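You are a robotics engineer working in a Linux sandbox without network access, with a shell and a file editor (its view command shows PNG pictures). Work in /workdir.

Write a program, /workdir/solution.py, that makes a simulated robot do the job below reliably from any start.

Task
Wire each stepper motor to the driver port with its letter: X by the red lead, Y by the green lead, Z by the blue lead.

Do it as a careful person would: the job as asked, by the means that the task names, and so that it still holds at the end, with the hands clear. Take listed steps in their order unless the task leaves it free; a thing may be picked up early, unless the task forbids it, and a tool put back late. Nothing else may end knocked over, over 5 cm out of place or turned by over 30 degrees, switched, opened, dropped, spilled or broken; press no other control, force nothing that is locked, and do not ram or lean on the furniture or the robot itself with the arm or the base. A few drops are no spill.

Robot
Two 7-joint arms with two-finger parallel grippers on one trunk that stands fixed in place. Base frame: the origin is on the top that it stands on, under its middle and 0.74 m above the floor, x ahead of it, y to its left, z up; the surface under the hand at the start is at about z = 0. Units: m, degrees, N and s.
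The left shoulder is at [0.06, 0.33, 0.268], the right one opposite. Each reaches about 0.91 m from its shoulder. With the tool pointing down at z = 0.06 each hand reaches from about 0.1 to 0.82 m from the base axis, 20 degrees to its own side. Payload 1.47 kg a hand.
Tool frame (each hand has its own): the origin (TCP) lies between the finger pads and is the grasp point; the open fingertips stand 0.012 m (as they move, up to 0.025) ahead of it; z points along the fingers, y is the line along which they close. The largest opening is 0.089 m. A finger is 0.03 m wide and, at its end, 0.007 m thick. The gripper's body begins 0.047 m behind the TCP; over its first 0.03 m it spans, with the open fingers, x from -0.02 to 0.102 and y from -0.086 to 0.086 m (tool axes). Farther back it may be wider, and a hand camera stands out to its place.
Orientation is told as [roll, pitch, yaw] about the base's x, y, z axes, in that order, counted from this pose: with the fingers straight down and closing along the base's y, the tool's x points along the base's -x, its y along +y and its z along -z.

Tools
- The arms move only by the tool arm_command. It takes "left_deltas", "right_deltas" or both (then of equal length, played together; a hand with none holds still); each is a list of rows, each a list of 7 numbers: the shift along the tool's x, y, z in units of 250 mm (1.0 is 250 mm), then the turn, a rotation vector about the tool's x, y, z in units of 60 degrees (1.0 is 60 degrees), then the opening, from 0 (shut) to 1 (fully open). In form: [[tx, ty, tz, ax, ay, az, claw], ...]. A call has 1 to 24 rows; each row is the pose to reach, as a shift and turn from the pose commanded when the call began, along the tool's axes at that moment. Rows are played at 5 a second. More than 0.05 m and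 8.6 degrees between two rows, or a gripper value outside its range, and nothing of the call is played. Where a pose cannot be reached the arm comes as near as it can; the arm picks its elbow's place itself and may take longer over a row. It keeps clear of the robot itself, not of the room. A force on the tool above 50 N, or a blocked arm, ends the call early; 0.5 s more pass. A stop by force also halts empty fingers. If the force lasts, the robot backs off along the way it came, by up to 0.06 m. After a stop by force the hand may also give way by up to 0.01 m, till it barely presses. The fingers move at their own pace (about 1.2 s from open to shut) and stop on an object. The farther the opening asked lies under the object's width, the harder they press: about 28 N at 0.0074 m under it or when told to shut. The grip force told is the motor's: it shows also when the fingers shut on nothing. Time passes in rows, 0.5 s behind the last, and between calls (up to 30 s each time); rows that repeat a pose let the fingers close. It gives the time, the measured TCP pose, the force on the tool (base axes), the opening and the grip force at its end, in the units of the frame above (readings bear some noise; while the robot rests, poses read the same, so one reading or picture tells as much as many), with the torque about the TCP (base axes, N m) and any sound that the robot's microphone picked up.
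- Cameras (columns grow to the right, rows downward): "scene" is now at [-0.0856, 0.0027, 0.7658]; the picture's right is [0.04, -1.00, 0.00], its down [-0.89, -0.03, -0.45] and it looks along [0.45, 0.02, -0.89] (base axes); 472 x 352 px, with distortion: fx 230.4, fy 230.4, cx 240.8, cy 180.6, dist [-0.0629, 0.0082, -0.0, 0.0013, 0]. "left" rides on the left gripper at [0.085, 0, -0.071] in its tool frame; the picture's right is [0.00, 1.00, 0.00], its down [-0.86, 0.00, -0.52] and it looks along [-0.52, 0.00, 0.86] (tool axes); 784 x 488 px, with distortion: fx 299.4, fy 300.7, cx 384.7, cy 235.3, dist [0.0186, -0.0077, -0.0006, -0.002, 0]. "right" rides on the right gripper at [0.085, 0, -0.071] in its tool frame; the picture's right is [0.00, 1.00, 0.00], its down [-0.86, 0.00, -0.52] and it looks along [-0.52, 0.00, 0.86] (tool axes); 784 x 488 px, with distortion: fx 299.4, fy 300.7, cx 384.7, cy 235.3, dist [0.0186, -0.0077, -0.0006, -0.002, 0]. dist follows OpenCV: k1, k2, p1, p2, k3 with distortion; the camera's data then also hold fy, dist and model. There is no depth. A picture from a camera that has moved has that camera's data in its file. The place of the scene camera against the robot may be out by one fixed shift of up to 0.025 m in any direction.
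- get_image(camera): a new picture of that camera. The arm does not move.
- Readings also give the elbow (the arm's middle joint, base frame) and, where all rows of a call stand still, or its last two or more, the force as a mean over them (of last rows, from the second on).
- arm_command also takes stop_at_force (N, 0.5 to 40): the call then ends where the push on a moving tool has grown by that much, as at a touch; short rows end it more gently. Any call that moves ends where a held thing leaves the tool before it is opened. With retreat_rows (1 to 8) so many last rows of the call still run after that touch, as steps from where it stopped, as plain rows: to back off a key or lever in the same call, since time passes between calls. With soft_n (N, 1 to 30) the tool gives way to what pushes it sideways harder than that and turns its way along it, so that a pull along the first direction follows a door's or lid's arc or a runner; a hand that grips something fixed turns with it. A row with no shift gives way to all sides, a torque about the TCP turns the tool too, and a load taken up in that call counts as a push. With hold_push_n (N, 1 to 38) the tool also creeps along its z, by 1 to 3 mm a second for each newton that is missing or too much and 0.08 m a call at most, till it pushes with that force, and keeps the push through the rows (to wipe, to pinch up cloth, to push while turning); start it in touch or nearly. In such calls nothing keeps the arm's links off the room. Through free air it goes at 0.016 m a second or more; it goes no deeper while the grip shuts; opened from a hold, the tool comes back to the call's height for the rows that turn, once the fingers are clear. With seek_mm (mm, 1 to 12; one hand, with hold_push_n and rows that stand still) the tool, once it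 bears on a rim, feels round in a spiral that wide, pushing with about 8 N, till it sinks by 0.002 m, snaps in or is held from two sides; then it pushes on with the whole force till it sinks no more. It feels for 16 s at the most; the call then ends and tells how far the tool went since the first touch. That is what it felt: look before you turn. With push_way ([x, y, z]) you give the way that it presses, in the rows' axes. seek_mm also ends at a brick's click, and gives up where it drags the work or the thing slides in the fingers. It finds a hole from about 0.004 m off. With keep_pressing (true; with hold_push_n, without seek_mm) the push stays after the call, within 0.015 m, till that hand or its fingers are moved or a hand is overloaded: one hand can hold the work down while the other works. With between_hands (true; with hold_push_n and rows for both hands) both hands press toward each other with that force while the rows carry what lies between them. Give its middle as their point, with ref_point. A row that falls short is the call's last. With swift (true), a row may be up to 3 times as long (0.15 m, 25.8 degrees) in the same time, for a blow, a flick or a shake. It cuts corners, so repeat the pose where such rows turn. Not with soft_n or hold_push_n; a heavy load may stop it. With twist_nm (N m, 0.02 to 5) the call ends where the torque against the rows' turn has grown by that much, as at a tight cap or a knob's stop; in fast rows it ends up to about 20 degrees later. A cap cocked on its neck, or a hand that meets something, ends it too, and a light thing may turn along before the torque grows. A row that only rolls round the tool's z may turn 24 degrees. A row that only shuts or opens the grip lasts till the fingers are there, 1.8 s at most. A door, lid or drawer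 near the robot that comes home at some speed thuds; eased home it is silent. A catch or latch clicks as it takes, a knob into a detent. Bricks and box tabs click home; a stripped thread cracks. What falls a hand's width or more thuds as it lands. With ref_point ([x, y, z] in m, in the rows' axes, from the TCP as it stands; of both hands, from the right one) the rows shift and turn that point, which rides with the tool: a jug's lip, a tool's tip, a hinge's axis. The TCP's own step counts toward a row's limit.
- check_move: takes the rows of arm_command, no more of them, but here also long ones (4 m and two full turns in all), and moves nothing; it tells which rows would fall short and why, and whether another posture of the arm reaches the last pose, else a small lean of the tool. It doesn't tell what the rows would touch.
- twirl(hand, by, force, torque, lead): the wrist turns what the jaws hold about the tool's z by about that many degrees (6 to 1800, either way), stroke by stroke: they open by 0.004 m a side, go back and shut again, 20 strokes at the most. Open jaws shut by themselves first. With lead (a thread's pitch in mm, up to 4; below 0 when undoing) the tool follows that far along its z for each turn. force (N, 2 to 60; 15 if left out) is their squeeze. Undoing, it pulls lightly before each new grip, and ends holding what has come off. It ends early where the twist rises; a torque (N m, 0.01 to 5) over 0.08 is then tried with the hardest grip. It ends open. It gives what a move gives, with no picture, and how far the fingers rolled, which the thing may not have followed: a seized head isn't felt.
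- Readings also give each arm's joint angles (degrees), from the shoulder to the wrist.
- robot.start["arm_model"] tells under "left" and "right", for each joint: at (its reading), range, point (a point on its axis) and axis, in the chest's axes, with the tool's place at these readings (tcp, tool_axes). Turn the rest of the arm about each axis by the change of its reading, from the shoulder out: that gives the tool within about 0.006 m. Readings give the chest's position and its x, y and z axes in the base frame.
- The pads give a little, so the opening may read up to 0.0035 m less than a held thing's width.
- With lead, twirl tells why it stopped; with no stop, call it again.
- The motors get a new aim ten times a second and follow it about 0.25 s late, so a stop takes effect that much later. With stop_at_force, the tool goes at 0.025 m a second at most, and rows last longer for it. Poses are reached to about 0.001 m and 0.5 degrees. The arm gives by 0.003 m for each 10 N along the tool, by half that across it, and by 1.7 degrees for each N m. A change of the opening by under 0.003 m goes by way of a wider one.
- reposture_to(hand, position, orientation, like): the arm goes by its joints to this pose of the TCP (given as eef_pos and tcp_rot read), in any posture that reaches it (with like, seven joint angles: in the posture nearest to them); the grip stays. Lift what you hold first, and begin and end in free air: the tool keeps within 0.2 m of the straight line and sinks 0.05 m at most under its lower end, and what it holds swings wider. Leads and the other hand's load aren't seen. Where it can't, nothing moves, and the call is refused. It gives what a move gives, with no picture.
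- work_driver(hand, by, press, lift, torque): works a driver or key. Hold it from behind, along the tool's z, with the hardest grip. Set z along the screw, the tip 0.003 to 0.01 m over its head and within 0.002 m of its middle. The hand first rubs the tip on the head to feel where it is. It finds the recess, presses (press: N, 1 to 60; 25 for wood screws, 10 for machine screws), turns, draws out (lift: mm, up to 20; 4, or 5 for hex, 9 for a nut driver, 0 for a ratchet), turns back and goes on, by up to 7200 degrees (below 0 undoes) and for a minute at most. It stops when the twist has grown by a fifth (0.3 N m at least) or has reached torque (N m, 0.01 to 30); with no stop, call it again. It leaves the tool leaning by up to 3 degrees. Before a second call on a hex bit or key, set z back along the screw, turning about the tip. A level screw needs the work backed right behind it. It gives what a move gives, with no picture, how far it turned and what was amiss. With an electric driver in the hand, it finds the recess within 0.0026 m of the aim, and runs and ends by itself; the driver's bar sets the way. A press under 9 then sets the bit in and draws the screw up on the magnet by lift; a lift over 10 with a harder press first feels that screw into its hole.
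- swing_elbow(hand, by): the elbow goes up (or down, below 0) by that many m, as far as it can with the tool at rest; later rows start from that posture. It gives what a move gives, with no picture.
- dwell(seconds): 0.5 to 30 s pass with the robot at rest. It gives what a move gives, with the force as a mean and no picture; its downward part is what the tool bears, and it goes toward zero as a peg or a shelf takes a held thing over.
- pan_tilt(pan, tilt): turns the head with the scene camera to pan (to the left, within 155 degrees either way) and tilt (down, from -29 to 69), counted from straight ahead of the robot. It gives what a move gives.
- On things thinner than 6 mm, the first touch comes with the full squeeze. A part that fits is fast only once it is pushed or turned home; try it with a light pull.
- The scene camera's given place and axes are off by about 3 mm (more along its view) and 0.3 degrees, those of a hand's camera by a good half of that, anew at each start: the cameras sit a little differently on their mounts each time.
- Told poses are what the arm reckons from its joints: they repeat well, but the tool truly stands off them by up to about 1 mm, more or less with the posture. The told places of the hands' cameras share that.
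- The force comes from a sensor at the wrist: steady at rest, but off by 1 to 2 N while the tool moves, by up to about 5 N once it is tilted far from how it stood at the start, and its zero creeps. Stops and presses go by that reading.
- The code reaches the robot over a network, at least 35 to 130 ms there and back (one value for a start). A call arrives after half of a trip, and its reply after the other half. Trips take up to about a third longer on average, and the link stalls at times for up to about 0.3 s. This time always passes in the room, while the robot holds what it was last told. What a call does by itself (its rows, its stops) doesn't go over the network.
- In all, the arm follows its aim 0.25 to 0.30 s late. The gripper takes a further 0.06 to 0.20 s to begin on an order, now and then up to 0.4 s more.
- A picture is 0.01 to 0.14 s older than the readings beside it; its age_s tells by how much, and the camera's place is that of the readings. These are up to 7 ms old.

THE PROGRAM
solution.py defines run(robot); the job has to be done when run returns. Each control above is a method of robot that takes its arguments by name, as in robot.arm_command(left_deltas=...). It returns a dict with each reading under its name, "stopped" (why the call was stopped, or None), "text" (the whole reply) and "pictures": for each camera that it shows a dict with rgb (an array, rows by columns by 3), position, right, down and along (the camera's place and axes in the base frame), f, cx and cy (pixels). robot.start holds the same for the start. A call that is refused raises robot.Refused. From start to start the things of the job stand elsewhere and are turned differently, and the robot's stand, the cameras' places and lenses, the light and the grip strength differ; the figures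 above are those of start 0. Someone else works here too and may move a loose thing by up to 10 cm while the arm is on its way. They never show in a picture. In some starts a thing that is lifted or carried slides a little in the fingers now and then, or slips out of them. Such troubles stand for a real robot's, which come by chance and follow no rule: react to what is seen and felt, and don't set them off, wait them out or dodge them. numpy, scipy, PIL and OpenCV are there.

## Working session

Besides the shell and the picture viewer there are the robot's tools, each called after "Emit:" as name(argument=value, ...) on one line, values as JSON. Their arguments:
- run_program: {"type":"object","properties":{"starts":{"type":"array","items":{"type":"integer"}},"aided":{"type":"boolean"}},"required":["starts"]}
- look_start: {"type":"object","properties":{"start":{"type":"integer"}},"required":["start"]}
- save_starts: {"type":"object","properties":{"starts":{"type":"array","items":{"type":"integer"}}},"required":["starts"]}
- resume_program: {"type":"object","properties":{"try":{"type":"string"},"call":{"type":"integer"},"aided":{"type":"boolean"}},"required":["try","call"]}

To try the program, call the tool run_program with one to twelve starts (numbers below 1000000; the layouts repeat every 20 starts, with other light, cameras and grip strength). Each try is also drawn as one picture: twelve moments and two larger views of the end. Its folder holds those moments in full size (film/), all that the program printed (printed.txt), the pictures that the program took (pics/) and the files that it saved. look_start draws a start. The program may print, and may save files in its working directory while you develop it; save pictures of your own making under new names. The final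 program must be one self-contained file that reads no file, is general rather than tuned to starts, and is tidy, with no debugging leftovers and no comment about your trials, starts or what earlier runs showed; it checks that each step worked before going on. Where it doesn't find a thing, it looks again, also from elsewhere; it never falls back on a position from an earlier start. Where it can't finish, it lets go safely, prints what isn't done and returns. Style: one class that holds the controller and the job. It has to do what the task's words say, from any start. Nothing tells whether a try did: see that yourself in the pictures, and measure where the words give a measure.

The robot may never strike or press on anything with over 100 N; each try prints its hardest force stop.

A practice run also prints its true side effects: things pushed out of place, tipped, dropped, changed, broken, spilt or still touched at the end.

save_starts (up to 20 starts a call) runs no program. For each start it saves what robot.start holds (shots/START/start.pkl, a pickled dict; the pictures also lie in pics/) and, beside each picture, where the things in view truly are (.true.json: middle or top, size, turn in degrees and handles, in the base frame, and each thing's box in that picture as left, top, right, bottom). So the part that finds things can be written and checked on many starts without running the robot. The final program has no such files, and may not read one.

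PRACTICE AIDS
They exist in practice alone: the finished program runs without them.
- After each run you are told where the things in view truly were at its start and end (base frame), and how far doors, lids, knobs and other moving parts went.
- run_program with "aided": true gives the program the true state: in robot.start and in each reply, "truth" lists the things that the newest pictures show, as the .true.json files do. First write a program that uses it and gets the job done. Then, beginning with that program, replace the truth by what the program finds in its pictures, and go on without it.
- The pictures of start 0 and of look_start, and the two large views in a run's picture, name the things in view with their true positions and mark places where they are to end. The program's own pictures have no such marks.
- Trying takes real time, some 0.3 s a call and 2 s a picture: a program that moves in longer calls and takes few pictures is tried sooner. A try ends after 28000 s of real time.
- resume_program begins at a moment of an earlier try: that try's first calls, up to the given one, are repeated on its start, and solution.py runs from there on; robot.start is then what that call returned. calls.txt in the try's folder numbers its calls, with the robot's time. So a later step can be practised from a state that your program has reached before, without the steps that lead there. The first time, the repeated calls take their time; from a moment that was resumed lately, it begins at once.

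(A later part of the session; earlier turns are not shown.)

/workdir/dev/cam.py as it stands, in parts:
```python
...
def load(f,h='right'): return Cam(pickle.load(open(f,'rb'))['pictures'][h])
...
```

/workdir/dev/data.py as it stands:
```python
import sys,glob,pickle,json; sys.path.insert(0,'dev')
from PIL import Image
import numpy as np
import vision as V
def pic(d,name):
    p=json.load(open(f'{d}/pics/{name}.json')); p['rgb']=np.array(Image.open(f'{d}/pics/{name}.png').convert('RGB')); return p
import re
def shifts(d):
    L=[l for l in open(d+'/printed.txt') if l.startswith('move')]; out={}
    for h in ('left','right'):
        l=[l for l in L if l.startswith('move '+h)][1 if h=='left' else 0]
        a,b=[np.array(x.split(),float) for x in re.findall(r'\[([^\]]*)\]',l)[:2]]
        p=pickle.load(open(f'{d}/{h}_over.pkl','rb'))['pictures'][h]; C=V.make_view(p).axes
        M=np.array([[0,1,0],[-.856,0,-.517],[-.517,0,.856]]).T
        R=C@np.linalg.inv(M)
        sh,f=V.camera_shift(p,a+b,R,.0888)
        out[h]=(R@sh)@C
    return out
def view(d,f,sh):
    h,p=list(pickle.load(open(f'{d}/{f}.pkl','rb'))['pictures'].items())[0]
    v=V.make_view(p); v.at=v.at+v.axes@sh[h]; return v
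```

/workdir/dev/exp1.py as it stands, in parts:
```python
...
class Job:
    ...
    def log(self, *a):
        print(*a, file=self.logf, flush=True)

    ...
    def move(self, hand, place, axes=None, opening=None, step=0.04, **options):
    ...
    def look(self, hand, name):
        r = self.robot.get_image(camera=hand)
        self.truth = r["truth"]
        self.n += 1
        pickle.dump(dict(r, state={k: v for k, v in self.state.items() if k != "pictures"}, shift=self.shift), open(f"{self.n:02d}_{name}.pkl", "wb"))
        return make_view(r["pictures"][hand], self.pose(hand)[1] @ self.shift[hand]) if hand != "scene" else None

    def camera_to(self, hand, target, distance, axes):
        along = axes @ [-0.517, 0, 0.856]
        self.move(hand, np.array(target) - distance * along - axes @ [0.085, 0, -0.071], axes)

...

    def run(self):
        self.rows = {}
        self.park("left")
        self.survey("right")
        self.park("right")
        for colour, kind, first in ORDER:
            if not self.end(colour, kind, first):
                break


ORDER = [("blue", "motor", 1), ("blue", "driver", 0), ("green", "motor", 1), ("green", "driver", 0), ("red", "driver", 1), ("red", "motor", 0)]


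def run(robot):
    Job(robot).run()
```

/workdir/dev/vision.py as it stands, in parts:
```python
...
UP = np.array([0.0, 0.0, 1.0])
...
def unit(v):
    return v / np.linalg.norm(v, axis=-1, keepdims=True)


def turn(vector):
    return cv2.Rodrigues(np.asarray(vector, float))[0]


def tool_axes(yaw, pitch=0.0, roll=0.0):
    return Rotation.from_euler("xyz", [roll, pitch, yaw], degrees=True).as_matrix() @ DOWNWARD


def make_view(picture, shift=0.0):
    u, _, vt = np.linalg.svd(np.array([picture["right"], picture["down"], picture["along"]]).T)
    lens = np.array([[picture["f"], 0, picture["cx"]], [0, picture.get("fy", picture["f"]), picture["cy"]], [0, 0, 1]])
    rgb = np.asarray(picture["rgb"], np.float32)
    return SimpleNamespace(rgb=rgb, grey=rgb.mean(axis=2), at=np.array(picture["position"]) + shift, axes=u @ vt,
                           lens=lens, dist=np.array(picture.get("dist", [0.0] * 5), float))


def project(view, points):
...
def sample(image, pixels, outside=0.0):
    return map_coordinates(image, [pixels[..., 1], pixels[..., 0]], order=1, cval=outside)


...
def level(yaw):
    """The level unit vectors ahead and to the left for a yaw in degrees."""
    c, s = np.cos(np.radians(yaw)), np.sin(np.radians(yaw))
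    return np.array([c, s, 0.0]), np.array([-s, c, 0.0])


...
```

View /workdir/view/a.png

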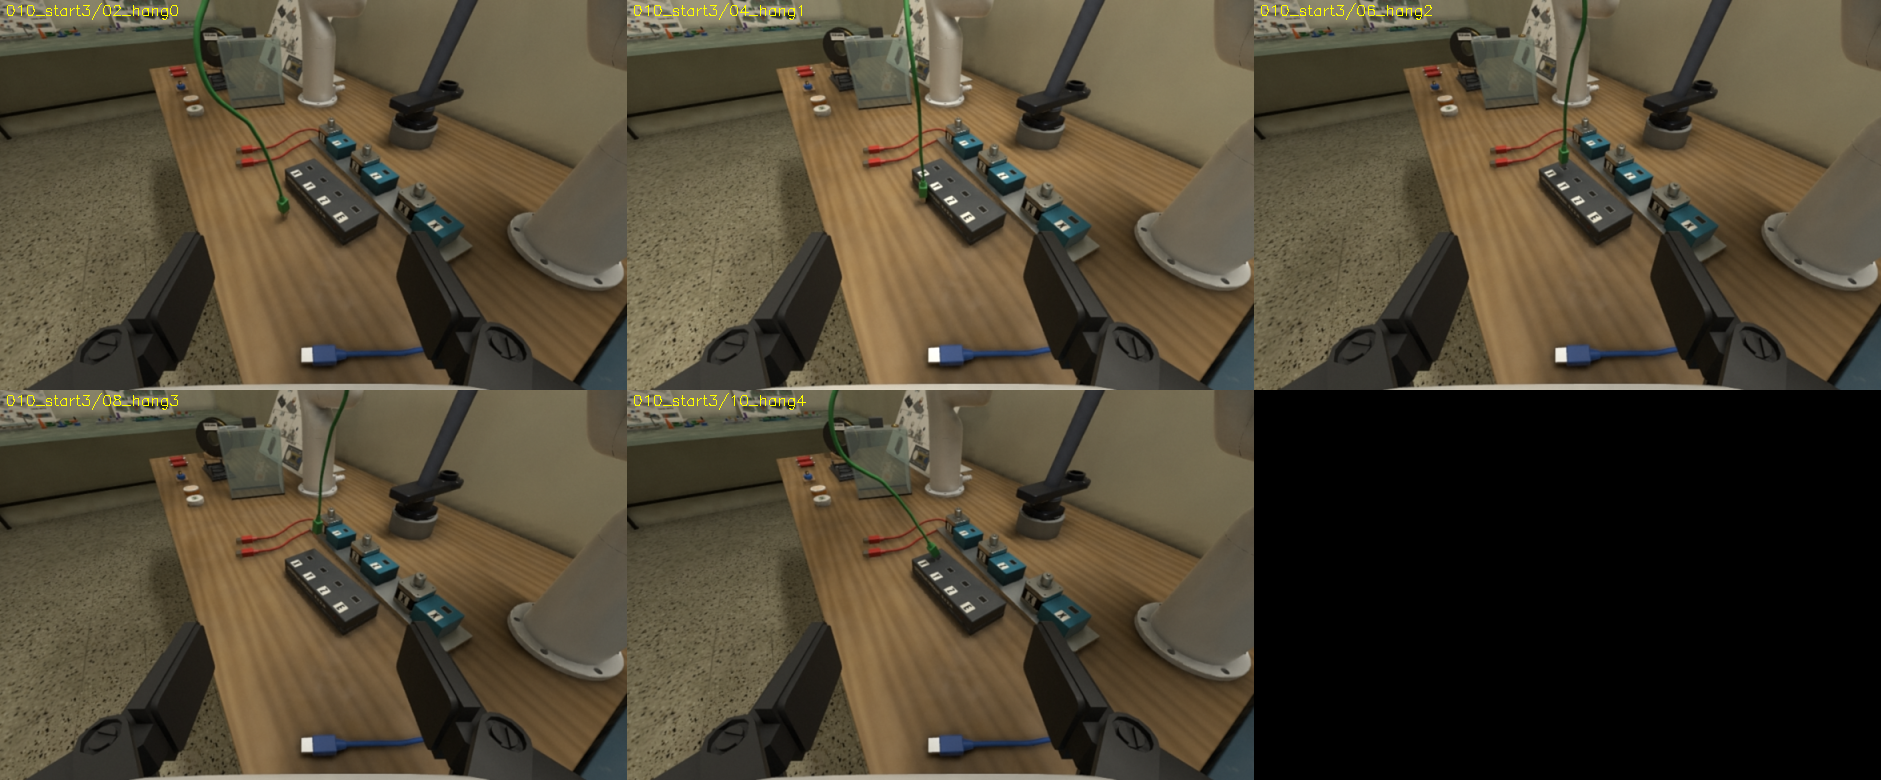

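```bash
cd /workdir && cat > dev/t5.py <<'EOF'
from data import *
from vision import *
def chroma(rgb):
    r,g,b=np.moveaxis(rgb,2,0); s=r+g+b+12
    return {'red':(r-2*g+b+np.minimum(r-b,0)*2-0*r)/s,'green':(g-np.maximum(r,b))/s,'blue':(b-np.maximum(g,r))/s}
fs=['runs/007_start20/red_1.pkl','runs/007_start22/green_0.pkl','runs/007_start29/blue_1.pkl','runs/007_start35/left_over.pkl','runs/010_start3/06_hang2.pkl','runs/009_start3/09_blue_out.pkl']
rows=[]
for f in fs:
    v=make_view(list(pickle.load(open(f,'rb'))['pictures'].values())[0]); c=chroma(v.rgb)
    im=np.dstack([c['red'],c['green']*1.6,c['blue']*1.6])*400
    rows.append(np.vstack([v.rgb,im]).clip(0,255))
im=np.vstack([np.hstack(rows[:3]),np.hstack(rows[3:])])
cv2.imwrite('view/a.png',cv2.resize(im[:,:,::-1].astype(np.uint8),None,fx=.75,fy=.75,interpolation=cv2.INTER_AREA))
np.set_printoptions(precision=2,suppress=True,linewidth=170)
for d in sorted(glob.glob('runs/007_start*')):
    t=pickle.load(open(d+'/truth.pkl','rb')); sh=shifts(d); out=[]
    for col in ('red','green','blue'):
        v=view(d,col+'_1',sh); p=t[col+' plug'][0]; a=level(p['yaw']+90)[0]
        u=project(v,np.array(p['centre'])-a*.005+UP*.006).round().astype(int); c=chroma(v.rgb)[col]
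        out.append(f"{v.rgb[u[1]-2:u[1]+3,u[0]-2:u[0]+3].mean((0,1)).round()} {c[u[1]-2:u[1]+3,u[0]-2:u[0]+3].mean():.2f} bg {np.median(c[u[1]-60:u[1]+20,u[0]-60:u[0]+60]):.2f}")
    v=view(d,'left_over',sh); c=chroma(v.rgb)['blue']; u=project(v,np.array([.4,.47,0])).round().astype(int)
    g=t['motor test rig'][0]; w=project(v,np.array([*g['centre'][:2],.0385])+level(g['yaw']-90)[1]*.012).round().astype(int)
    print(d[-2:],' | '.join(out),'mat %.2f teal %.2f'%(c[u[1]-5:u[1]+5,u[0]-5:u[0]+5].mean(),c[w[1]-2:w[1]+3,w[0]-2:w[0]+3].mean()))
EOF
python3 dev/t5.py
```

```text
20 [175.  60.  52.] 0.36 bg -0.02 | [53. 98. 56.] 0.19 bg -0.07 | [ 62.  92. 154.] 0.19 bg -0.19 mat 0.04 teal 0.04
21 [199.  72.  61.] 0.34 bg -0.04 | [ 58. 120.  64.] 0.22 bg -0.05 | [ 60.  82. 126.] 0.16 bg -0.22 mat 0.01 teal 0.02
22 [139.  51.  44.] 0.33 bg -0.02 | [ 66. 133.  73.] 0.21 bg -0.06 | [ 53.  79. 137.] 0.20 bg -0.17 mat 0.04 teal 0.05
24 [159.  58.  49.] 0.33 bg -0.01 | [ 80. 160.  86.] 0.22 bg -0.08 | [ 71.  86. 132.] 0.15 bg -0.24 mat 0.01 teal 0.02
25 [167.  62.  55.] 0.33 bg -0.03 | [ 71. 152.  83.] 0.22 bg -0.06 | [ 62.  88. 144.] 0.18 bg -0.16 mat 0.05 teal 0.06
26 [147.  52.  41.] 0.34 bg -0.01 | [ 69. 127.  63.] 0.21 bg -0.10 | [ 69.  91. 141.] 0.16 bg -0.20 mat 0.02 teal 0.04
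28 [170.  61.  52.] 0.34 bg -0.02 | [ 89. 171.  93.] 0.21 bg -0.08 | [ 63.  98. 162.] 0.19 bg -0.16 mat 0.03 teal 0.05
29 [133.  46.  40.] 0.35 bg -0.02 | [ 69. 147.  79.] 0.22 bg -0.07 | [ 56.  88. 153.] 0.21 bg -0.17 mat 0.05 teal 0.06
32 [174.  65.  58.] 0.33 bg -0.00 | [ 79. 142.  83.] 0.19 bg -0.08 | [ 77. 100. 160.] 0.17 bg -0.16 mat 0.06 teal 0.06
34 [156.  56.  51.] 0.35 bg -0.01 | [ 61. 119.  69.] 0.19 bg -0.07 | [ 62.  93. 159.] 0.20 bg -0.15 mat 0.06 teal 0.07
35 [183.  68.  63.] 0.34 bg -0.01 | [53. 93. 57.] 0.17 bg -0.06 | [ 61.  88. 150.] 0.20 bg -0.16 mat 0.06 teal 0.07
39 [221.  74.  64.] 0.37 bg -0.01 | [ 65. 125.  67.] 0.21 bg -0.08 | [ 59.  94. 169.] 0.22 bg -0.11 mat 0.08 teal 0.09
```

View /workdir/view/a.png

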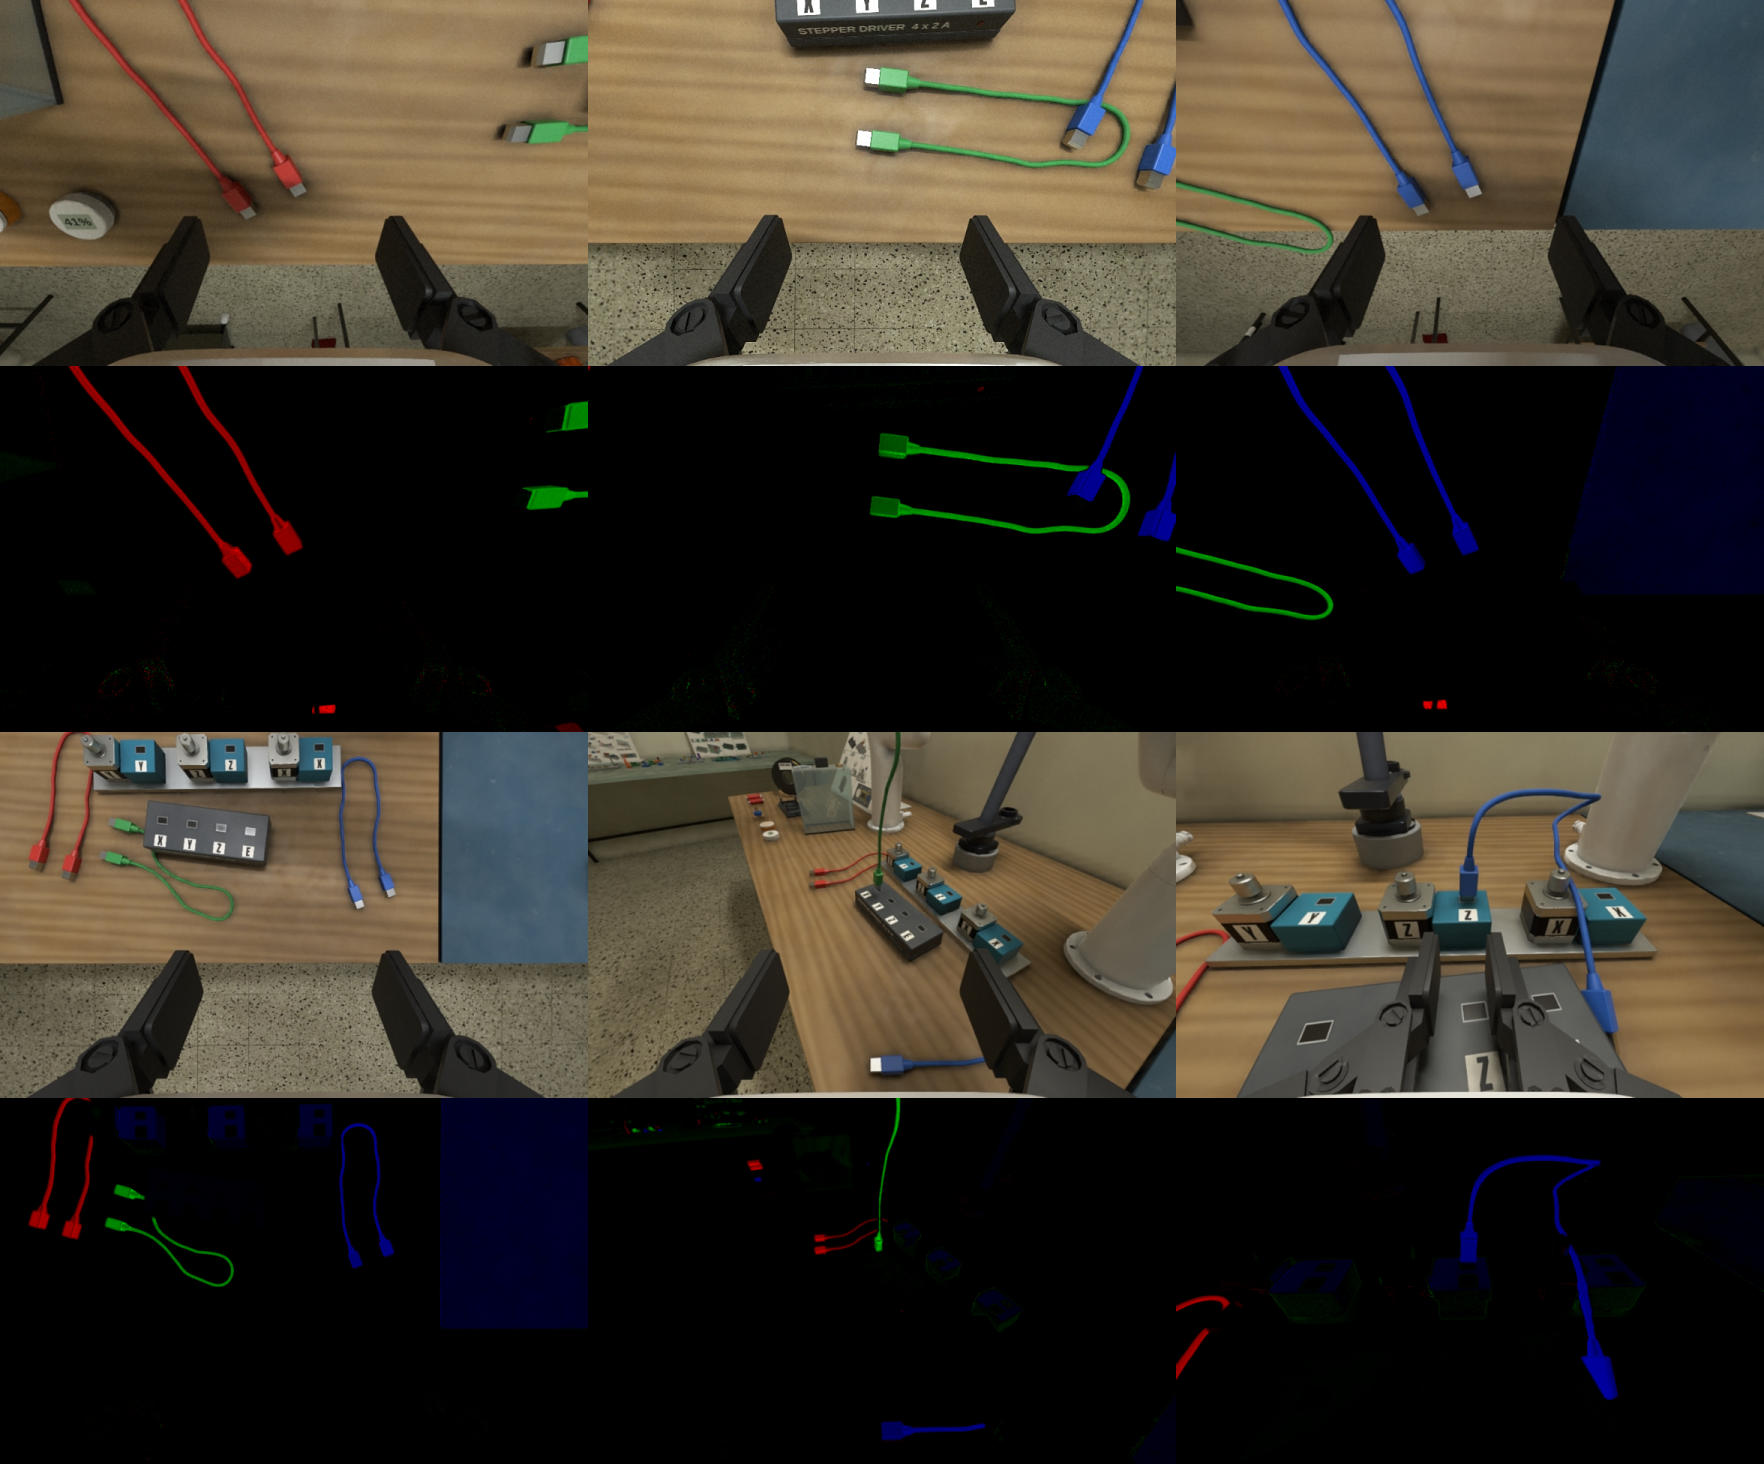

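```bash
cd /workdir && cat >> dev/vision.py <<'EOF'


def block(back, front, wide, high):
    return np.array(list(itertools.product((back, front), (-wide / 2, wide / 2), (-high / 2, high / 2))))


def sleeve(*rings):
    around = np.linspace(0, 2 * np.pi, 8, endpoint=False)
    return np.array([[at, radius * np.cos(a), radius * np.sin(a)] for at, radius in rings for a in around])


# A plug's frame lies in the front face of its body: x toward the metal tip, y across its wide side.
BODY = block(-0.025, 0.0, 0.015, 0.013)
TIP = block(0.0, 0.012, 0.012, 0.008)
RELIEF = sleeve((-0.025, 0.004), (-0.036, 0.003))


def colour_mask(view, colour):
    """For each pixel, from 0 to 1, how surely it shows the lead of that colour."""
    if colour not in view.masks:
        red, green, blue = cv2.GaussianBlur(view.rgb, (0, 0), 0.6).transpose(2, 0, 1)
        excess = {"red": 0.45 * np.minimum(red - 2 * green + blue, red - blue),
                  "green": green - np.maximum(red, blue),
                  "blue": blue - green - 0.5 * np.abs(green - red)}[colour]
        view.masks[colour] = np.clip((excess / (red + green + blue + 12) - 0.035) / 0.06, 0, 1)
    return view.masks[colour]


def outline_distance(corners, pixels):
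    """The signed distance of pixels from the convex outline of the corners, below 0 inside."""
    hull = corners[cv2.convexHull(corners.astype(np.float32), returnPoints=False)[:, 0]]
    normals = unit(np.roll(hull, -1, axis=0) - hull + 1e-9)[:, ::-1] * [1, -1]
    return np.max(normals @ pixels.T - np.sum(normals * hull, axis=1)[:, None], axis=0)


def plug_distance(view, place, axes, pixels):
    body, relief, tip = (outline_distance(project(view, place + part @ axes.T), pixels) for part in (BODY, RELIEF, TIP))
    if (view.at - place) @ axes[:, 0] > 0:
        body = np.maximum(body, -tip)
    return np.minimum(body, relief)


def fit_plug(views, colour, place, axes, margin=7):
    """Shifts and turns a plug till its outline matches the colour in all views."""
    windows = []
    for view in views:
        corners = project(view, place + np.vstack([BODY, RELIEF[:8]]) @ axes.T)
        region = np.zeros(view.grey.shape, np.uint8)
        cv2.fillConvexPoly(region, cv2.convexHull(np.int32(corners)), 1)
        rows, columns = np.nonzero(cv2.dilate(region, np.ones((2 * margin + 1,) * 2, np.uint8)))
        windows.append((view, np.column_stack([columns, rows]).astype(float), colour_mask(view, colour)[rows, columns]))
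    middle = place - 0.0125 * axes[:, 0]

    def pose(change):
        turned = axes @ turn(change[3:] / 10)
        return middle + change[:3] / 1000 + 0.0125 * turned[:, 0], turned

    def misfit(change, blur):
        return np.concatenate([np.clip(0.5 - plug_distance(view, *pose(change), pixels) / blur, 0, 1) - seen
                               for view, pixels, seen in windows] + [0.01 * change])

    change = np.full(6, 0.1)
    for blur in (4.0, 2.0):
        fit = least_squares(misfit, change, args=(blur,), method="lm", max_nfev=90, ftol=1e-3)
        change = fit.x
    place, axes = pose(change)
    return SimpleNamespace(place=place, axes=axes, misfit=2 * fit.cost / (1 + sum(seen.sum() for *_, seen in windows)))


def thick_spots(views, colour, low, high):
    """Places between the corners low and high at which the lead is as thick as a plug in all views."""
    depths = [cv2.distanceTransform(np.uint8(colour_mask(v, colour) > 0.5), cv2.DIST_L2, 5) for v in views]
    first = views[0]
    rows, columns = np.nonzero((depths[0] >= 2.5) & (depths[0] >= cv2.dilate(depths[0], np.ones((3, 3))) - 0.5))
    if not len(rows):
        return []
    pixels = np.column_stack([columns, rows]).astype(float)[::1 + len(rows) // 1500]
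    flat = cv2.undistortPoints(pixels[:, None], first.lens, first.dist)[:, 0]
    rays = np.column_stack([flat, np.ones(len(flat))]) @ first.axes.T
    points = (first.at + rays[:, None] * np.arange(0.08, 0.6, 0.002)[:, None]).reshape(-1, 3)
    points = points[np.all((points > low) & (points < high), axis=1)]
    radii = np.array([sample(d, project(v, points)) * ((points - v.at) @ v.axes[:, 2]) / v.lens[0, 0]
                      for v, d in zip(views, depths)])
    radius = np.where(radii.max(axis=0) < 0.014, radii.min(axis=0), 0)
    spots = []
    while len(spots) < 5 and radius.max(initial=0) > 0.0046:
        near = np.linalg.norm(points - points[np.argmax(radius)], axis=1) < 0.022
        spots.append(points[near & (radius > 0.85 * radius.max())].mean(axis=0))
        radius[near] = 0
    return spots


def find_plugs(views, colour, low, high):
    """The plugs of that colour between the corners low and high, the best match first."""
    ways = unit(np.random.default_rng(0).normal(size=(1500, 3)))
    steps = np.array([-22, -18, -10, -7, 7, 10, 14, 18, 22, 26, 30]) / 1000
    plugs = []
    for spot in thick_spots(views, colour, low, high):
        points = spot - ways[:, None] * steps[:, None]
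        seen = np.mean([sample(colour_mask(v, colour), project(v, points)) for v in views], axis=0)
        score = seen @ np.where(steps < -0.015, -1.0, 1.0)
        way = unit(ways[score > score.max() - 0.15].mean(axis=0))
        across = unit(np.cross(UP + [0.01, 0, 0], way))
        axes = np.column_stack([way, across, np.cross(way, across)])
        rough = fit_plug(views, colour, spot + 0.0125 * way, axes)
        fits = [fit_plug(views, colour, rough.place, rough.axes @ turn([roll, 0, 0]), 4) for roll in np.radians([0, 45, 90, 135])]
        plugs.append(min(fits, key=lambda plug: plug.misfit))
    return sorted(plugs, key=lambda plug: plug.misfit)
EOF
sed -i 's/lens=lens, dist=np.array(picture.get("dist", \[0.0\] \* 5), float))/lens=lens, dist=np.array(picture.get("dist", [0.0] * 5), float), masks={})/' dev/vision.py
cat > dev/t6.py <<'EOF'
from data import *
from vision import *
import time
np.set_printoptions(precision=1,suppress=True,linewidth=170)
def draw(v,p,k=4,h=45):
    c=project(v,p.place-.012*p.axes[:,0]).round().astype(int); im=np.pad(v.rgb,((h,h),(h,h),(0,0)))[max(c[1],0):max(c[1],0)+2*h,max(c[0],0):max(c[0],0)+2*h]
    if im.shape[:2]!=(2*h,2*h): return np.zeros((2*h*k,2*h*k,3),np.uint8)
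    im=cv2.resize(im[:,:,::-1].astype(np.uint8),None,fx=k,fy=k,interpolation=cv2.INTER_CUBIC)
    for part in (BODY,RELIEF,TIP):
        q=(project(v,p.place+part@p.axes.T)-c+h+.5)*k-.5
        cv2.polylines(im,[cv2.convexHull(np.int32(q.round()))],True,(0,255,255),1)
    return im
if __name__=='__main__':
  ims=[];E=[]
  for d in sorted(glob.glob('runs/007_start*')):
    t=pickle.load(open(d+'/truth.pkl','rb')); sh=shifts(d)
    for col in ('red','green','blue'):
        vs=[view(d,col+'_0',sh),view(d,col+'_1',sh)]
        t0=time.time(); P=find_plugs(vs,col,(.1,-.35,-.005),(.52,.45,.1)); out=[]
        for p in P:
            c=p.place-.0065*p.axes[:,0]; g=min(t[col+' plug'],key=lambda g:np.linalg.norm(g['centre']-c))
            a,l=level(g['yaw']+90); e=(c-g['centre']+[0,0,.0005])*1000; A=p.axes
            row=[e@a,e@l,e[2],np.degrees(np.arctan2(A[:,0]@l,A[:,0]@a)),np.degrees(np.arcsin(A[2,0])),np.degrees(np.arcsin(A[2,1]))]
            E.append(row); out.append(f"{np.array(row)} {p.misfit:.3f}")
        print(d[-2:],col[0],' | '.join(out),round(time.time()-t0,1))
        if len(ims)<20 and P: ims+=[draw(v,P[0]) for v in vs]
  print(np.median(E,0))
  cv2.imwrite('view/a.png',np.vstack([np.hstack(ims[i:i+5]) for i in (0,5,10)]))
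EOF
python3 dev/t6.py
```

```text
20 r [-0.8 -2.  -1.9  1.  11.6 -2.8] 0.049 | [-0.3 -2.5 -2.7  2.8  7.7 -1.3] 0.053 0.5
20 g [-1.2  0.  -0.6 -0.2  0.8 11.9] 0.032 | [-1.3 -0.5  0.6  0.   0.5 82.8] 0.034 | [-1.9 21.6 48.8 -4.2 -1.2 61.7] 0.559 0.7
20 b [-1.9  0.8 -1.3  1.2 -7.2  2.6] 0.042 | [-1.7 -0.3 -0.9 -2.6 -6.3 12.5] 0.045 | [ -0.6  -0.4  -0.9   1.7  10.9 -12.8] 0.045 1.0
21 r [-1.2 -0.1 -0.9  1.6  8.5 -5.2] 0.038 | [-1.6 -0.1 -0.6  0.1  7.6  1.3] 0.046 0.5
21 g [-1.9 -0.3  0.2 -0.5 -0.3 85.8] 0.033 | [-1.3 -0.2  0.3 -0.2  0.8 87.9] 0.035 0.4
21 b [-2.7  0.4 -0.9  1.1 -6.3 83. ] 0.102 | [-2.4  0.1  0.1 -1.7 -5.6 78. ] 0.105 0.6
22 r [-1.7 -0.6 -1.2 -0.3  1.  -6.8] 0.036 | [-2.5  0.4 -1.3  0.7 -2.9  1.9] 0.047 0.4
22 g [-2.3 -1.8 -1.6 -0.7 -0.4 85.5] 0.032 | [-2.5 -1.7 -1.  -0.5 -0.3 88.2] 0.036 | [ 0.6 21.1 47.8  2.9  1.2 62.2] 0.534 0.6
22 b [-0.9  0.9 -0.8 -0.2 11.8  3.4] 0.046 | [-0.5 -0.8 -0.6  3.  15.  -5.4] 0.054 0.5
24 r [-0.1 -0.6 -0.6  0.3 -1.7 -4.2] 0.033 | [-1.3 -0.2 -0.4  0.6 -1.4  0.9] 0.045 0.5
24 g [-0.4 -0.2  1.  -0.1  0.3 86.6] 0.035 | [-0.8  0.1  1.1 -0.2  0.5 88.4] 0.039 0.5
24 b [-0.7 -1.5 -1.7  2.7  9.6 15.4] 0.059 | [-2.2 -0.7 -1.5 -1.1 -4.4 83.5] 0.066 0.5
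25 r [-1.2 -0.2 -1.   0.7  7.9 -1.8] 0.040 | [-1.  -1.  -1.   1.6  3.4 -5.9] 0.040 | [ -14.5   -1.4   -2.3 -172.8  -20.9   69.1] 0.174 0.9
25 g [-1.  -0.7 -0.6  0.1 -1.9 86.8] 0.038 | [-1.6  0.2 -0.3  0.9 -0.1 85.8] 0.039 0.5
25 b [-2.5 -0.1 -1.9 -1.9 -5.5 84.5] 0.054 | [-2.6  0.5 -0.6 -0.8 -6.4 81.4] 0.055 0.5
26 r [ -2.    0.7   0.2  -0.2 -14.7   1.2] 0.035 | [ -1.7   0.6  -0.2  -0.3 -12.5   0.3] 0.036 | [-1.4  0.5 -0.9 -2.5 -6.2 -3.8] 0.036 | [-1.2  0.4 -1.1 -2.4 -6.3 -4. ] 0.037 0.9
26 g [-1.5 -0.3 -0.7 -0.7  0.5 86.2] 0.043 | [-2.  -0.4 -0.3 -0.9 -1.7 87.3] 0.047 0.5
26 b [-2.4 -0.6 -0.9 -2.3 -6.3 81.8] 0.042 | [-2.3 -0.6 -0.9 -2.1 -6.3 81.8] 0.043 | [-0.7  0.1 -1.4  0.4 14.5 -0. ] 0.044 | [-2.3  0.4 -1.3  0.9 -7.  79.1] 0.045 1.1
28 r [-1.5 -1.1 -0.7 -0.8 -3.2 -3.5] 0.037 | [-1.8  0.1 -0.3 -0.5 -4.3 -1.6] 0.044 0.5
28 g [-1.1 -0.2  0.2  0.  -0.5 85.2] 0.039 | [-1.3 -0.5  0.2 -0.5 -1.5 87.1] 0.041 0.5
28 b [-2.8 -0.5 -1.3 -2.  -7.3 81.6] 0.042 | [-2.8 -0.5 -1.3 -2.  -7.2 81.7] 0.042 | [-1.7  0.2 -1.5  0.  14.1 -0.2] 0.043 | [-1.7  0.2 -1.5 -0.1 14.1 -0.2] 0.043 1.1
29 r [-2.1 -0.1 -1.3 -0.4  6.4  1.5] 0.034 | [-1.6 -0.5 -1.2  1.9  8.5 -4.1] 0.036 | [-1.6 -0.5 -1.2  1.9  8.5 -4.1] 0.036 0.8
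29 g [-1.  -0.9 -0.5 -0.6  0.3 86. ] 0.040 | [-1.1 -1.1 -0.7 -0.7 -1.3 87.3] 0.041 0.4
29 b [ 0.1 -1.  -1.   1.9  9.  15.8] 0.050 | [-1.3  0.  -0.7 -0.5 -4.2 84. ] 0.052 0.5
32 r [ -2.7  -0.3  -0.8  -0.5 -10.8   1.2] 0.032 | [-2.5 -0.4 -1.  -0.4 -8.4  1.1] 0.033 | [-1.1 -0.6 -1.8  1.4  4.8 -3.5] 0.038 | [ -16.2   -0.9    0.9 -163.2  -20.9   63.6] 0.143 1.3
32 g [-0.5 -0.3 -0.2 -0.5  2.4 84.7] 0.032 | [-0.1 -0.1  0.6 -0.1  1.3 88.6] 0.036 | [-1.4 21.1 49.1 -1.2  7.5 60.8] 0.578 0.8
32 b [-1.3  0.2  0.1  0.9 -1.1  3.3] 0.048 | [-0.3 -0.3 -0.2  2.3  9.7 -7.9] 0.049 0.5
34 r [-2.  -1.5 -2.   0.3 -0.9 -0.5] 0.036 | [-2.4 -0.3 -0.8 -0.8 -2.8 -2.2] 0.038 0.5
34 g [-1.5 -1.  -0.  -0.4  0.4 88.2] 0.038 | [-1.4 -1.3 -0.7 -0.2 -1.  85.7] 0.038 0.5
34 b [-1.4 -0.8 -2.1 -1.8 -6.4 83.5] 0.044 | [-2.6 -0.5 -1.5 -1.2 -5.2 -3.5] 0.052 0.5
35 r [-1.6  0.2 -0.4  0.7  2.2 -3.6] 0.038 | [-2.2  0.3 -0.4  0.8 -6.1  2.1] 0.040 0.5
35 g [-0.9  0.5 -0.7 -0.5  0.6 83.9] 0.036 | [-1.6  0.  -0.6 -0.4 -0.8 88.4] 0.038 0.4
35 b [-1.4  0.3 -0.5 -1.1 -4.5 85.1] 0.046 | [-1.5  0.3  0.  -0.7  0.  -3.7] 0.054 0.5
39 r [-2.5  0.  -1.5  0.3  6.2 -2.9] 0.036 | [-2.  -0.7 -2.4  2.5  4.7 -2. ] 0.042 | [ -15.7   -1.4   -4.6 -173.4  -19.3   69.9] 0.180 0.7
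39 g [-1.7 -1.9 -0.4  0.3 -0.2 85.3] 0.034 | [-1.1 -1.6  0.5  0.6  0.9 89.1] 0.037 | [ -2.1  19.6  46.9  -4.5 -11.   60. ] 0.738 0.8
39 b [-2.2  0.5 -0.2 -3.2 -9.7 80.1] 0.042 | [ -2.6   0.6   0.6  -1.6 -13.2  -2.4] 0.048 | [ -15.8    0.9    0.4 -177.1  -16.5  -11.2] 0.130 1.2
[-1.6 -0.3 -0.7 -0.3 -0.8 15.8]
```

View /workdir/view/a.png

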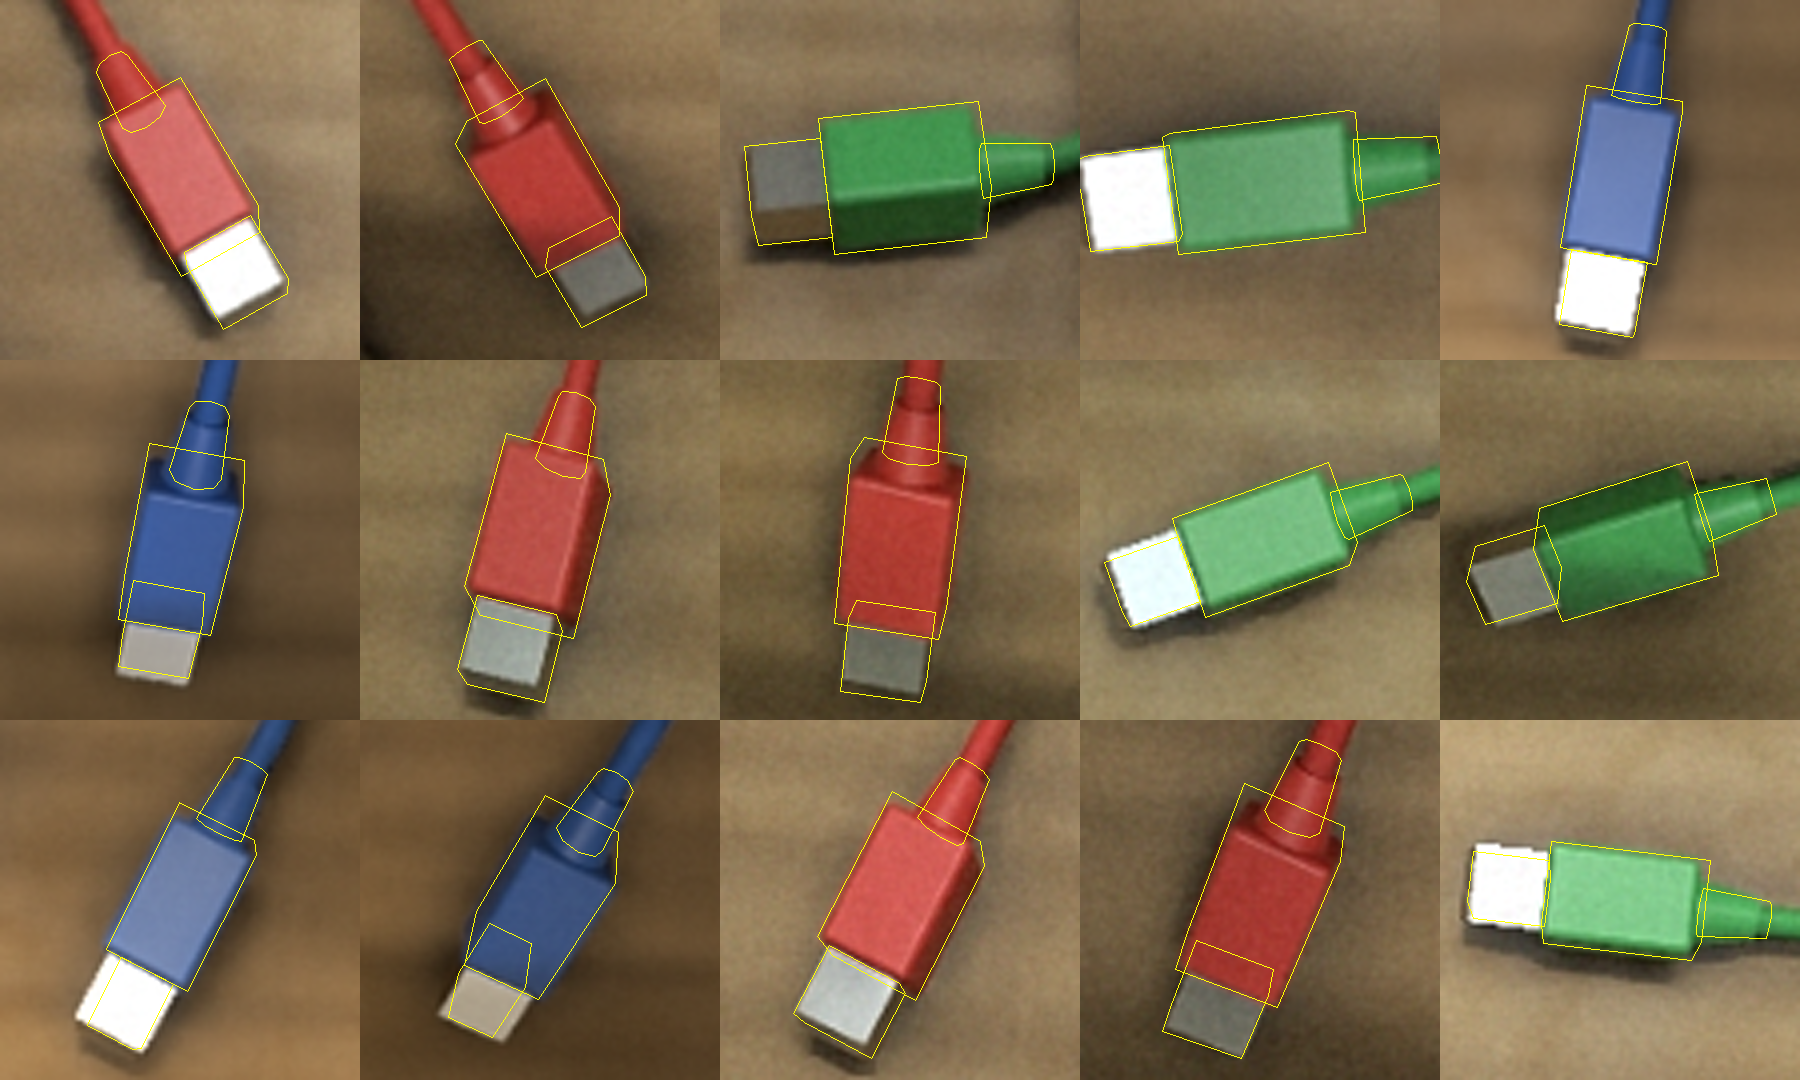

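```bash
cd /workdir && cat > dev/t7.py <<'EOF'
from data import *
from vision import *
import vision,time
np.set_printoptions(precision=2,suppress=True,linewidth=170)
def windows(vs,col,place,axes,margin=5):
    W=[]
    for view in vs:
        corners=project(view,place+np.vstack([BODY,RELIEF[:8]])@axes.T); region=np.zeros(view.grey.shape,np.uint8)
        cv2.fillConvexPoly(region,cv2.convexHull(np.int32(corners)),1)
        r,c=np.nonzero(cv2.dilate(region,np.ones((2*margin+1,)*2,np.uint8)))
        W.append((view,np.c_[c,r].astype(float),colour_mask(view,col)[r,c]))
    return W
R={}
for d in sorted(glob.glob('runs/007_start*')):
    t=pickle.load(open(d+'/truth.pkl','rb')); sh=shifts(d)
    for col in ('red','green','blue'):
        vs=[view(d,col+'_0',sh),view(d,col+'_1',sh)]
        g=t[col+' plug'][0]; a,l=level(g['yaw']+90); A=np.c_[a,l,UP]; p=np.array(g['centre'])+.005*a; p[2]=.0065
        W=windows(vs,col,p,A)
        def res(x):
            L,Wd,r0,r1=x[7:11]/1000
            vision.BODY=block(-L,0,Wd,Wd-.002); vision.RELIEF=sleeve((-L,r0),(-L-.011,r1))
            out=[np.clip(.5-plug_distance(v,p+A@x[:3]/1000+(v.axes[:,:2]@x[4:6]/1000 if i else 0),A@turn([0,0,x[3]/50]),px)/2,0,1)-s for i,(v,px,s) in enumerate(W)]
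            return np.concatenate(out+[.5*x[4:7],x[2:3]*3])
        f=least_squares(res,np.array([.1,.1,.1,.1,.1,.1,.1,24,15,4,3]),method='lm')
        R.setdefault(col,[]).append(np.r_[f.x,2*f.cost/sum(s.sum() for *_,s in W)*100])
for c,a in R.items(): print(c,np.median(a,0),np.std(a,0),sep='\n')
EOF
python3 dev/t7.py
```

```text
red
[-0.61 -0.2   0.01 -0.03  0.06 -0.47  0.   22.52 14.86  6.13  3.18  1.2 ]
[0.54 0.78 0.01 0.24 0.41 0.32 0.   0.23 0.25 0.17 0.16 0.19]
green
[ 0.   -0.36  0.01 -0.06  0.01 -0.14  0.   23.39 14.35  5.87  3.09  1.27]
[0.53 0.7  0.01 0.39 0.25 0.41 0.   0.17 0.13 0.21 0.29 0.23]
blue
[-0.5   0.28  0.03  0.02 -0.17 -0.12  0.   22.34 14.47  5.96  3.1   1.98]
[0.44 0.56 0.01 0.38 0.43 0.34 0.   0.29 0.34 0.22 0.19 1.21]
```

```bash
cd /workdir && python3 - <<'EOF'
s=open('dev/vision.py').read()
s=s.replace("BODY = block(-0.025, 0.0, 0.015, 0.013)","BODY = block(-0.023, 0.0, 0.0146, 0.0126)").replace("TIP = block(0.0, 0.012,","TIP = block(0.0, 0.0135,").replace("sleeve((-0.025, 0.004), (-0.036, 0.003))","sleeve((-0.023, 0.0056), (-0.034, 0.0031))")
s=s.replace("0.0125 * axes[:, 0]","0.0115 * axes[:, 0]").replace("0.0125 * turned","0.0115 * turned").replace("0.0125 * way","0.0115 * way")
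s=s.replace("""        plugs.append(min(fits, key=lambda plug: plug.misfit))
    return sorted(plugs, key=lambda plug: plug.misfit)""","""        plugs.append(min(fits, key=lambda plug: plug.misfit))
    plugs.sort(key=lambda plug: plug.misfit)
    return [p for i, p in enumerate(plugs) if p.misfit < 0.12 and all(np.linalg.norm(p.place - q.place) > 0.026 for q in plugs[:i])]""")
open('dev/vision.py','w').write(s)
EOF
sed -i 's/c=p.place-.0065/c=p.place-.0047/' dev/t6.py; python3 dev/t6.py
```

```text
20 r [ 0.4 -2.  -1.6  0.5  6.7 -2. ] 0.036 | [ 1.  -2.4 -2.5  1.2  3.9  1.7] 0.039 0.4
20 g [ 0.2  0.3  0.3 -0.2 -0.4 22. ] 0.017 | [ 0.2 -0.6  0.7 -0.1  0.1 82.2] 0.019 0.7
20 b [-0.4  0.7 -0.8  0.9 -7.1  2.6] 0.015 | [-0.1  0.6  0.6  3.3 10.4 79.6] 0.020 1.0
21 r [-0.3  0.  -0.4 -0.6 -1.2 -2.8] 0.009 | [-0.7 -0.2 -0.1  0.1 -2.   1.3] 0.015 0.4
21 g [ 0.1 -0.2  0.2 -0.3 -1.1  0.6] 0.015 | [-0.4 -0.2  0.2 -0.2 -1.9  0.3] 0.015 0.4
21 b [-0.8  0.1  0.8 -2.1 -2.1 78.3] 0.081 | [-1.   0.3 -0.3  0.4 -3.8 85.1] 0.083 0.5
22 r [-0.8  0.3 -0.8  0.1 -1.1  2.2] 0.015 | [-0.4 -0.1 -0.4 -0.1 -1.6  0.9] 0.016 0.4
22 g [-1.1 -1.7 -1.  -0.5 -1.   0.7] 0.017 | [-0.9 -1.8 -1.6 -0.6 -1.4  0.7] 0.020 0.7
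22 b [ 0.3  0.8 -0.3 -0.   6.1  3.1] 0.025 | [ 0.7 -0.7 -0.3  1.4  8.9 -3. ] 0.042 0.4
24 r [ 1.3 -0.6 -0.1 -0.7 -2.4 -4.7] 0.010 | [ 0.4 -0.2 -0.   0.2 -1.2  1.6] 0.010 0.4
24 g [ 0.7  0.   1.2 -0.6 -0.6 87.6] 0.017 | [ 1.1 -0.1  0.8  0.2 -2.1 -0.8] 0.017 0.4
24 b [ 0.3 -1.1 -1.2 -0.4  1.3 -9.6] 0.030 | [-0.5 -0.7 -1.  -0.8 -3.4 84.1] 0.046 0.4
25 r [ 0.3 -0.8 -0.6  0.5 -0.6 -2.8] 0.010 | [-0.1 -0.1 -0.5  0.5 -0.6 -1.6] 0.016 0.9
25 g [-0.   0.2 -0.2  1.  -0.6  0.8] 0.015 | [ 0.7 -0.5 -0.3  0.5 -1.1  0.1] 0.016 0.4
25 b [-0.8 -0.  -1.3 -1.4 -3.3 -4.4] 0.020 | [-0.8  0.4 -0.6 -1.3 -4.1 -4.1] 0.028 0.4
26 r [ 0.3  0.5 -0.7 -1.2 -2.3 -0.4] 0.008 | [ -0.    0.5  -0.2  -0.4 -10.5  -0.1] 0.024 0.8
26 g [-0.1 -0.3 -0.7 -0.1 -1.1 85.7] 0.024 | [-0.6 -0.4 -0.5 -0.5 -3.9 85.4] 0.026 0.4
26 b [-0.5 -0.1 -0.5 -0.2 -7.1 -1.1] 0.018 | [ -0.5  -0.6  -0.1  -2.2  -4.5 -10.7] 0.020 0.8
28 r [-0.2  0.1  0.1 -0.1 -2.5 -1.9] 0.011 | [ 0.1 -1.1 -0.4 -0.8 -1.8 -0.2] 0.011 0.4
28 g [ 0.4 -0.2  0.3  0.3 -0.9  1.4] 0.018 | [ 0.3 -0.4  0.2 -0.1 -0.9  0.5] 0.021 0.4
28 b [-0.6 -0.4 -0.5 -0.6 -0.2 -9.2] 0.016 | [-1.4  0.2 -0.8  0.3 -6.1 -0.2] 0.022 0.8
29 r [-0.7 -0.4 -0.6 -0.3 -0.5 -1.7] 0.010 | [-1.1 -0.2 -0.7 -0.4 -2.2  1.4] 0.014 0.6
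29 g [ 0.5 -1.  -0.6 -0.3 -0.7  0.5] 0.015 | [ 0.5 -0.9 -0.4 -0.1 -0.2  0.2] 0.018 0.4
29 b [ 0.8 -0.1 -0.  -0.7  1.4 -3.3] 0.017 | [ 1.1 -0.5 -0.6 -0.8  1.  -6.5] 0.021 0.4
32 r [-0.8 -0.3 -0.9  0.1 -5.7  5.5] 0.012 | [ 0.  -0.4 -1.2 -0.5 -1.5 -0.5] 0.013 1.1
32 g [ 1.3 -0.1  0.7 -0.2 -0.3 89. ] 0.015 | [ 0.7 -0.3 -0.3 -0.1 -0.6 84.7] 0.017 0.7
32 b [ 0.2  0.1  0.6  0.3 -2.2  3.2] 0.014 | [ 0.6  0.   0.4  0.8  0.2 -4.8] 0.022 0.4
34 r [-0.8 -0.2 -0.4 -0.2 -1.7 -2.4] 0.010 | [-0.5 -1.5 -1.7 -0.5 -1.1  2.6] 0.017 0.4
34 g [ 0.3 -1.3 -0.6 -0.3 -1.3  0.8] 0.015 | [ 0.2 -0.9  0.2 -0.3  0.3  1.3] 0.016 0.4
34 b [ 0.4 -0.7 -1.5 -1.2 -3.3 -5.8] 0.013 | [-1.  -0.4 -1.  -0.4 -3.6 -3.5] 0.016 0.4
35 r [-0.3  0.3  0.  -0.1 -1.3 -0.9] 0.010 | [-0.5  0.3 -0.   0.2 -3.3  2.3] 0.014 0.4
35 g [ 0.6  0.5 -0.6  0.  -0.1  2.6] 0.014 | [-0.   0.1 -0.6 -0.1 -0.9  1.5] 0.015 0.4
35 b [ 0.5  0.4  0.2 -0.5 -0.7 -6.6] 0.016 | [-0.   0.4  0.6 -0.4 -1.8 -3.6] 0.017 0.4
39 r [-1.2  0.1 -0.9  0.4  1.5 -2.7] 0.020 | [-0.7 -0.5 -1.9  1.1  1.5  0.8] 0.022 0.8
39 g [ 0.5 -1.6  0.6  0.2 -0.5 88.7] 0.013 | [-0.2 -1.8 -0.5  0.8 -1.7  0.5] 0.018 0.7
39 b [-0.3  0.4  0.1 -2.9 -6.  -6.4] 0.018 | [ -0.9   0.7   0.5  -0.9 -11.3  -2.8] 0.023 0.8
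[-0.  -0.2 -0.4 -0.2 -1.1  0.5]
```

```bash
cd /workdir && python3 - <<'EOF'
s=open('dev/exp1.py').read()
a=s.index('    def run(self):')
s=s[:a]+'''    def run(self):
        self.move("left", (0.42, 0.30, 0.33), tool_axes(40, 30))
        self.move("right", (0.40, -0.1, 0.12), tool_axes(0, 0), opening=0.36)
        self.camera_to("left", (0.40, -0.1, 0.22), 0.42, tool_axes(90, 111))
        self.look("left", "side")
        self.move("right", (0.40, -0.1, 0.12), tool_axes(-90, 0))
        self.look("left", "back")
        self.move("right", (0.40, -0.1, 0.12), opening=0.17)
        self.look("left", "back")
        self.log(self.robot.start["arm_model"])


def run(robot):
    Job(robot).run()
'''
open('dev/exp3.py','w').write(s)
EOF
cat dev/vision.py dev/exp3.py > solution.py
```

```text
(no output)
```

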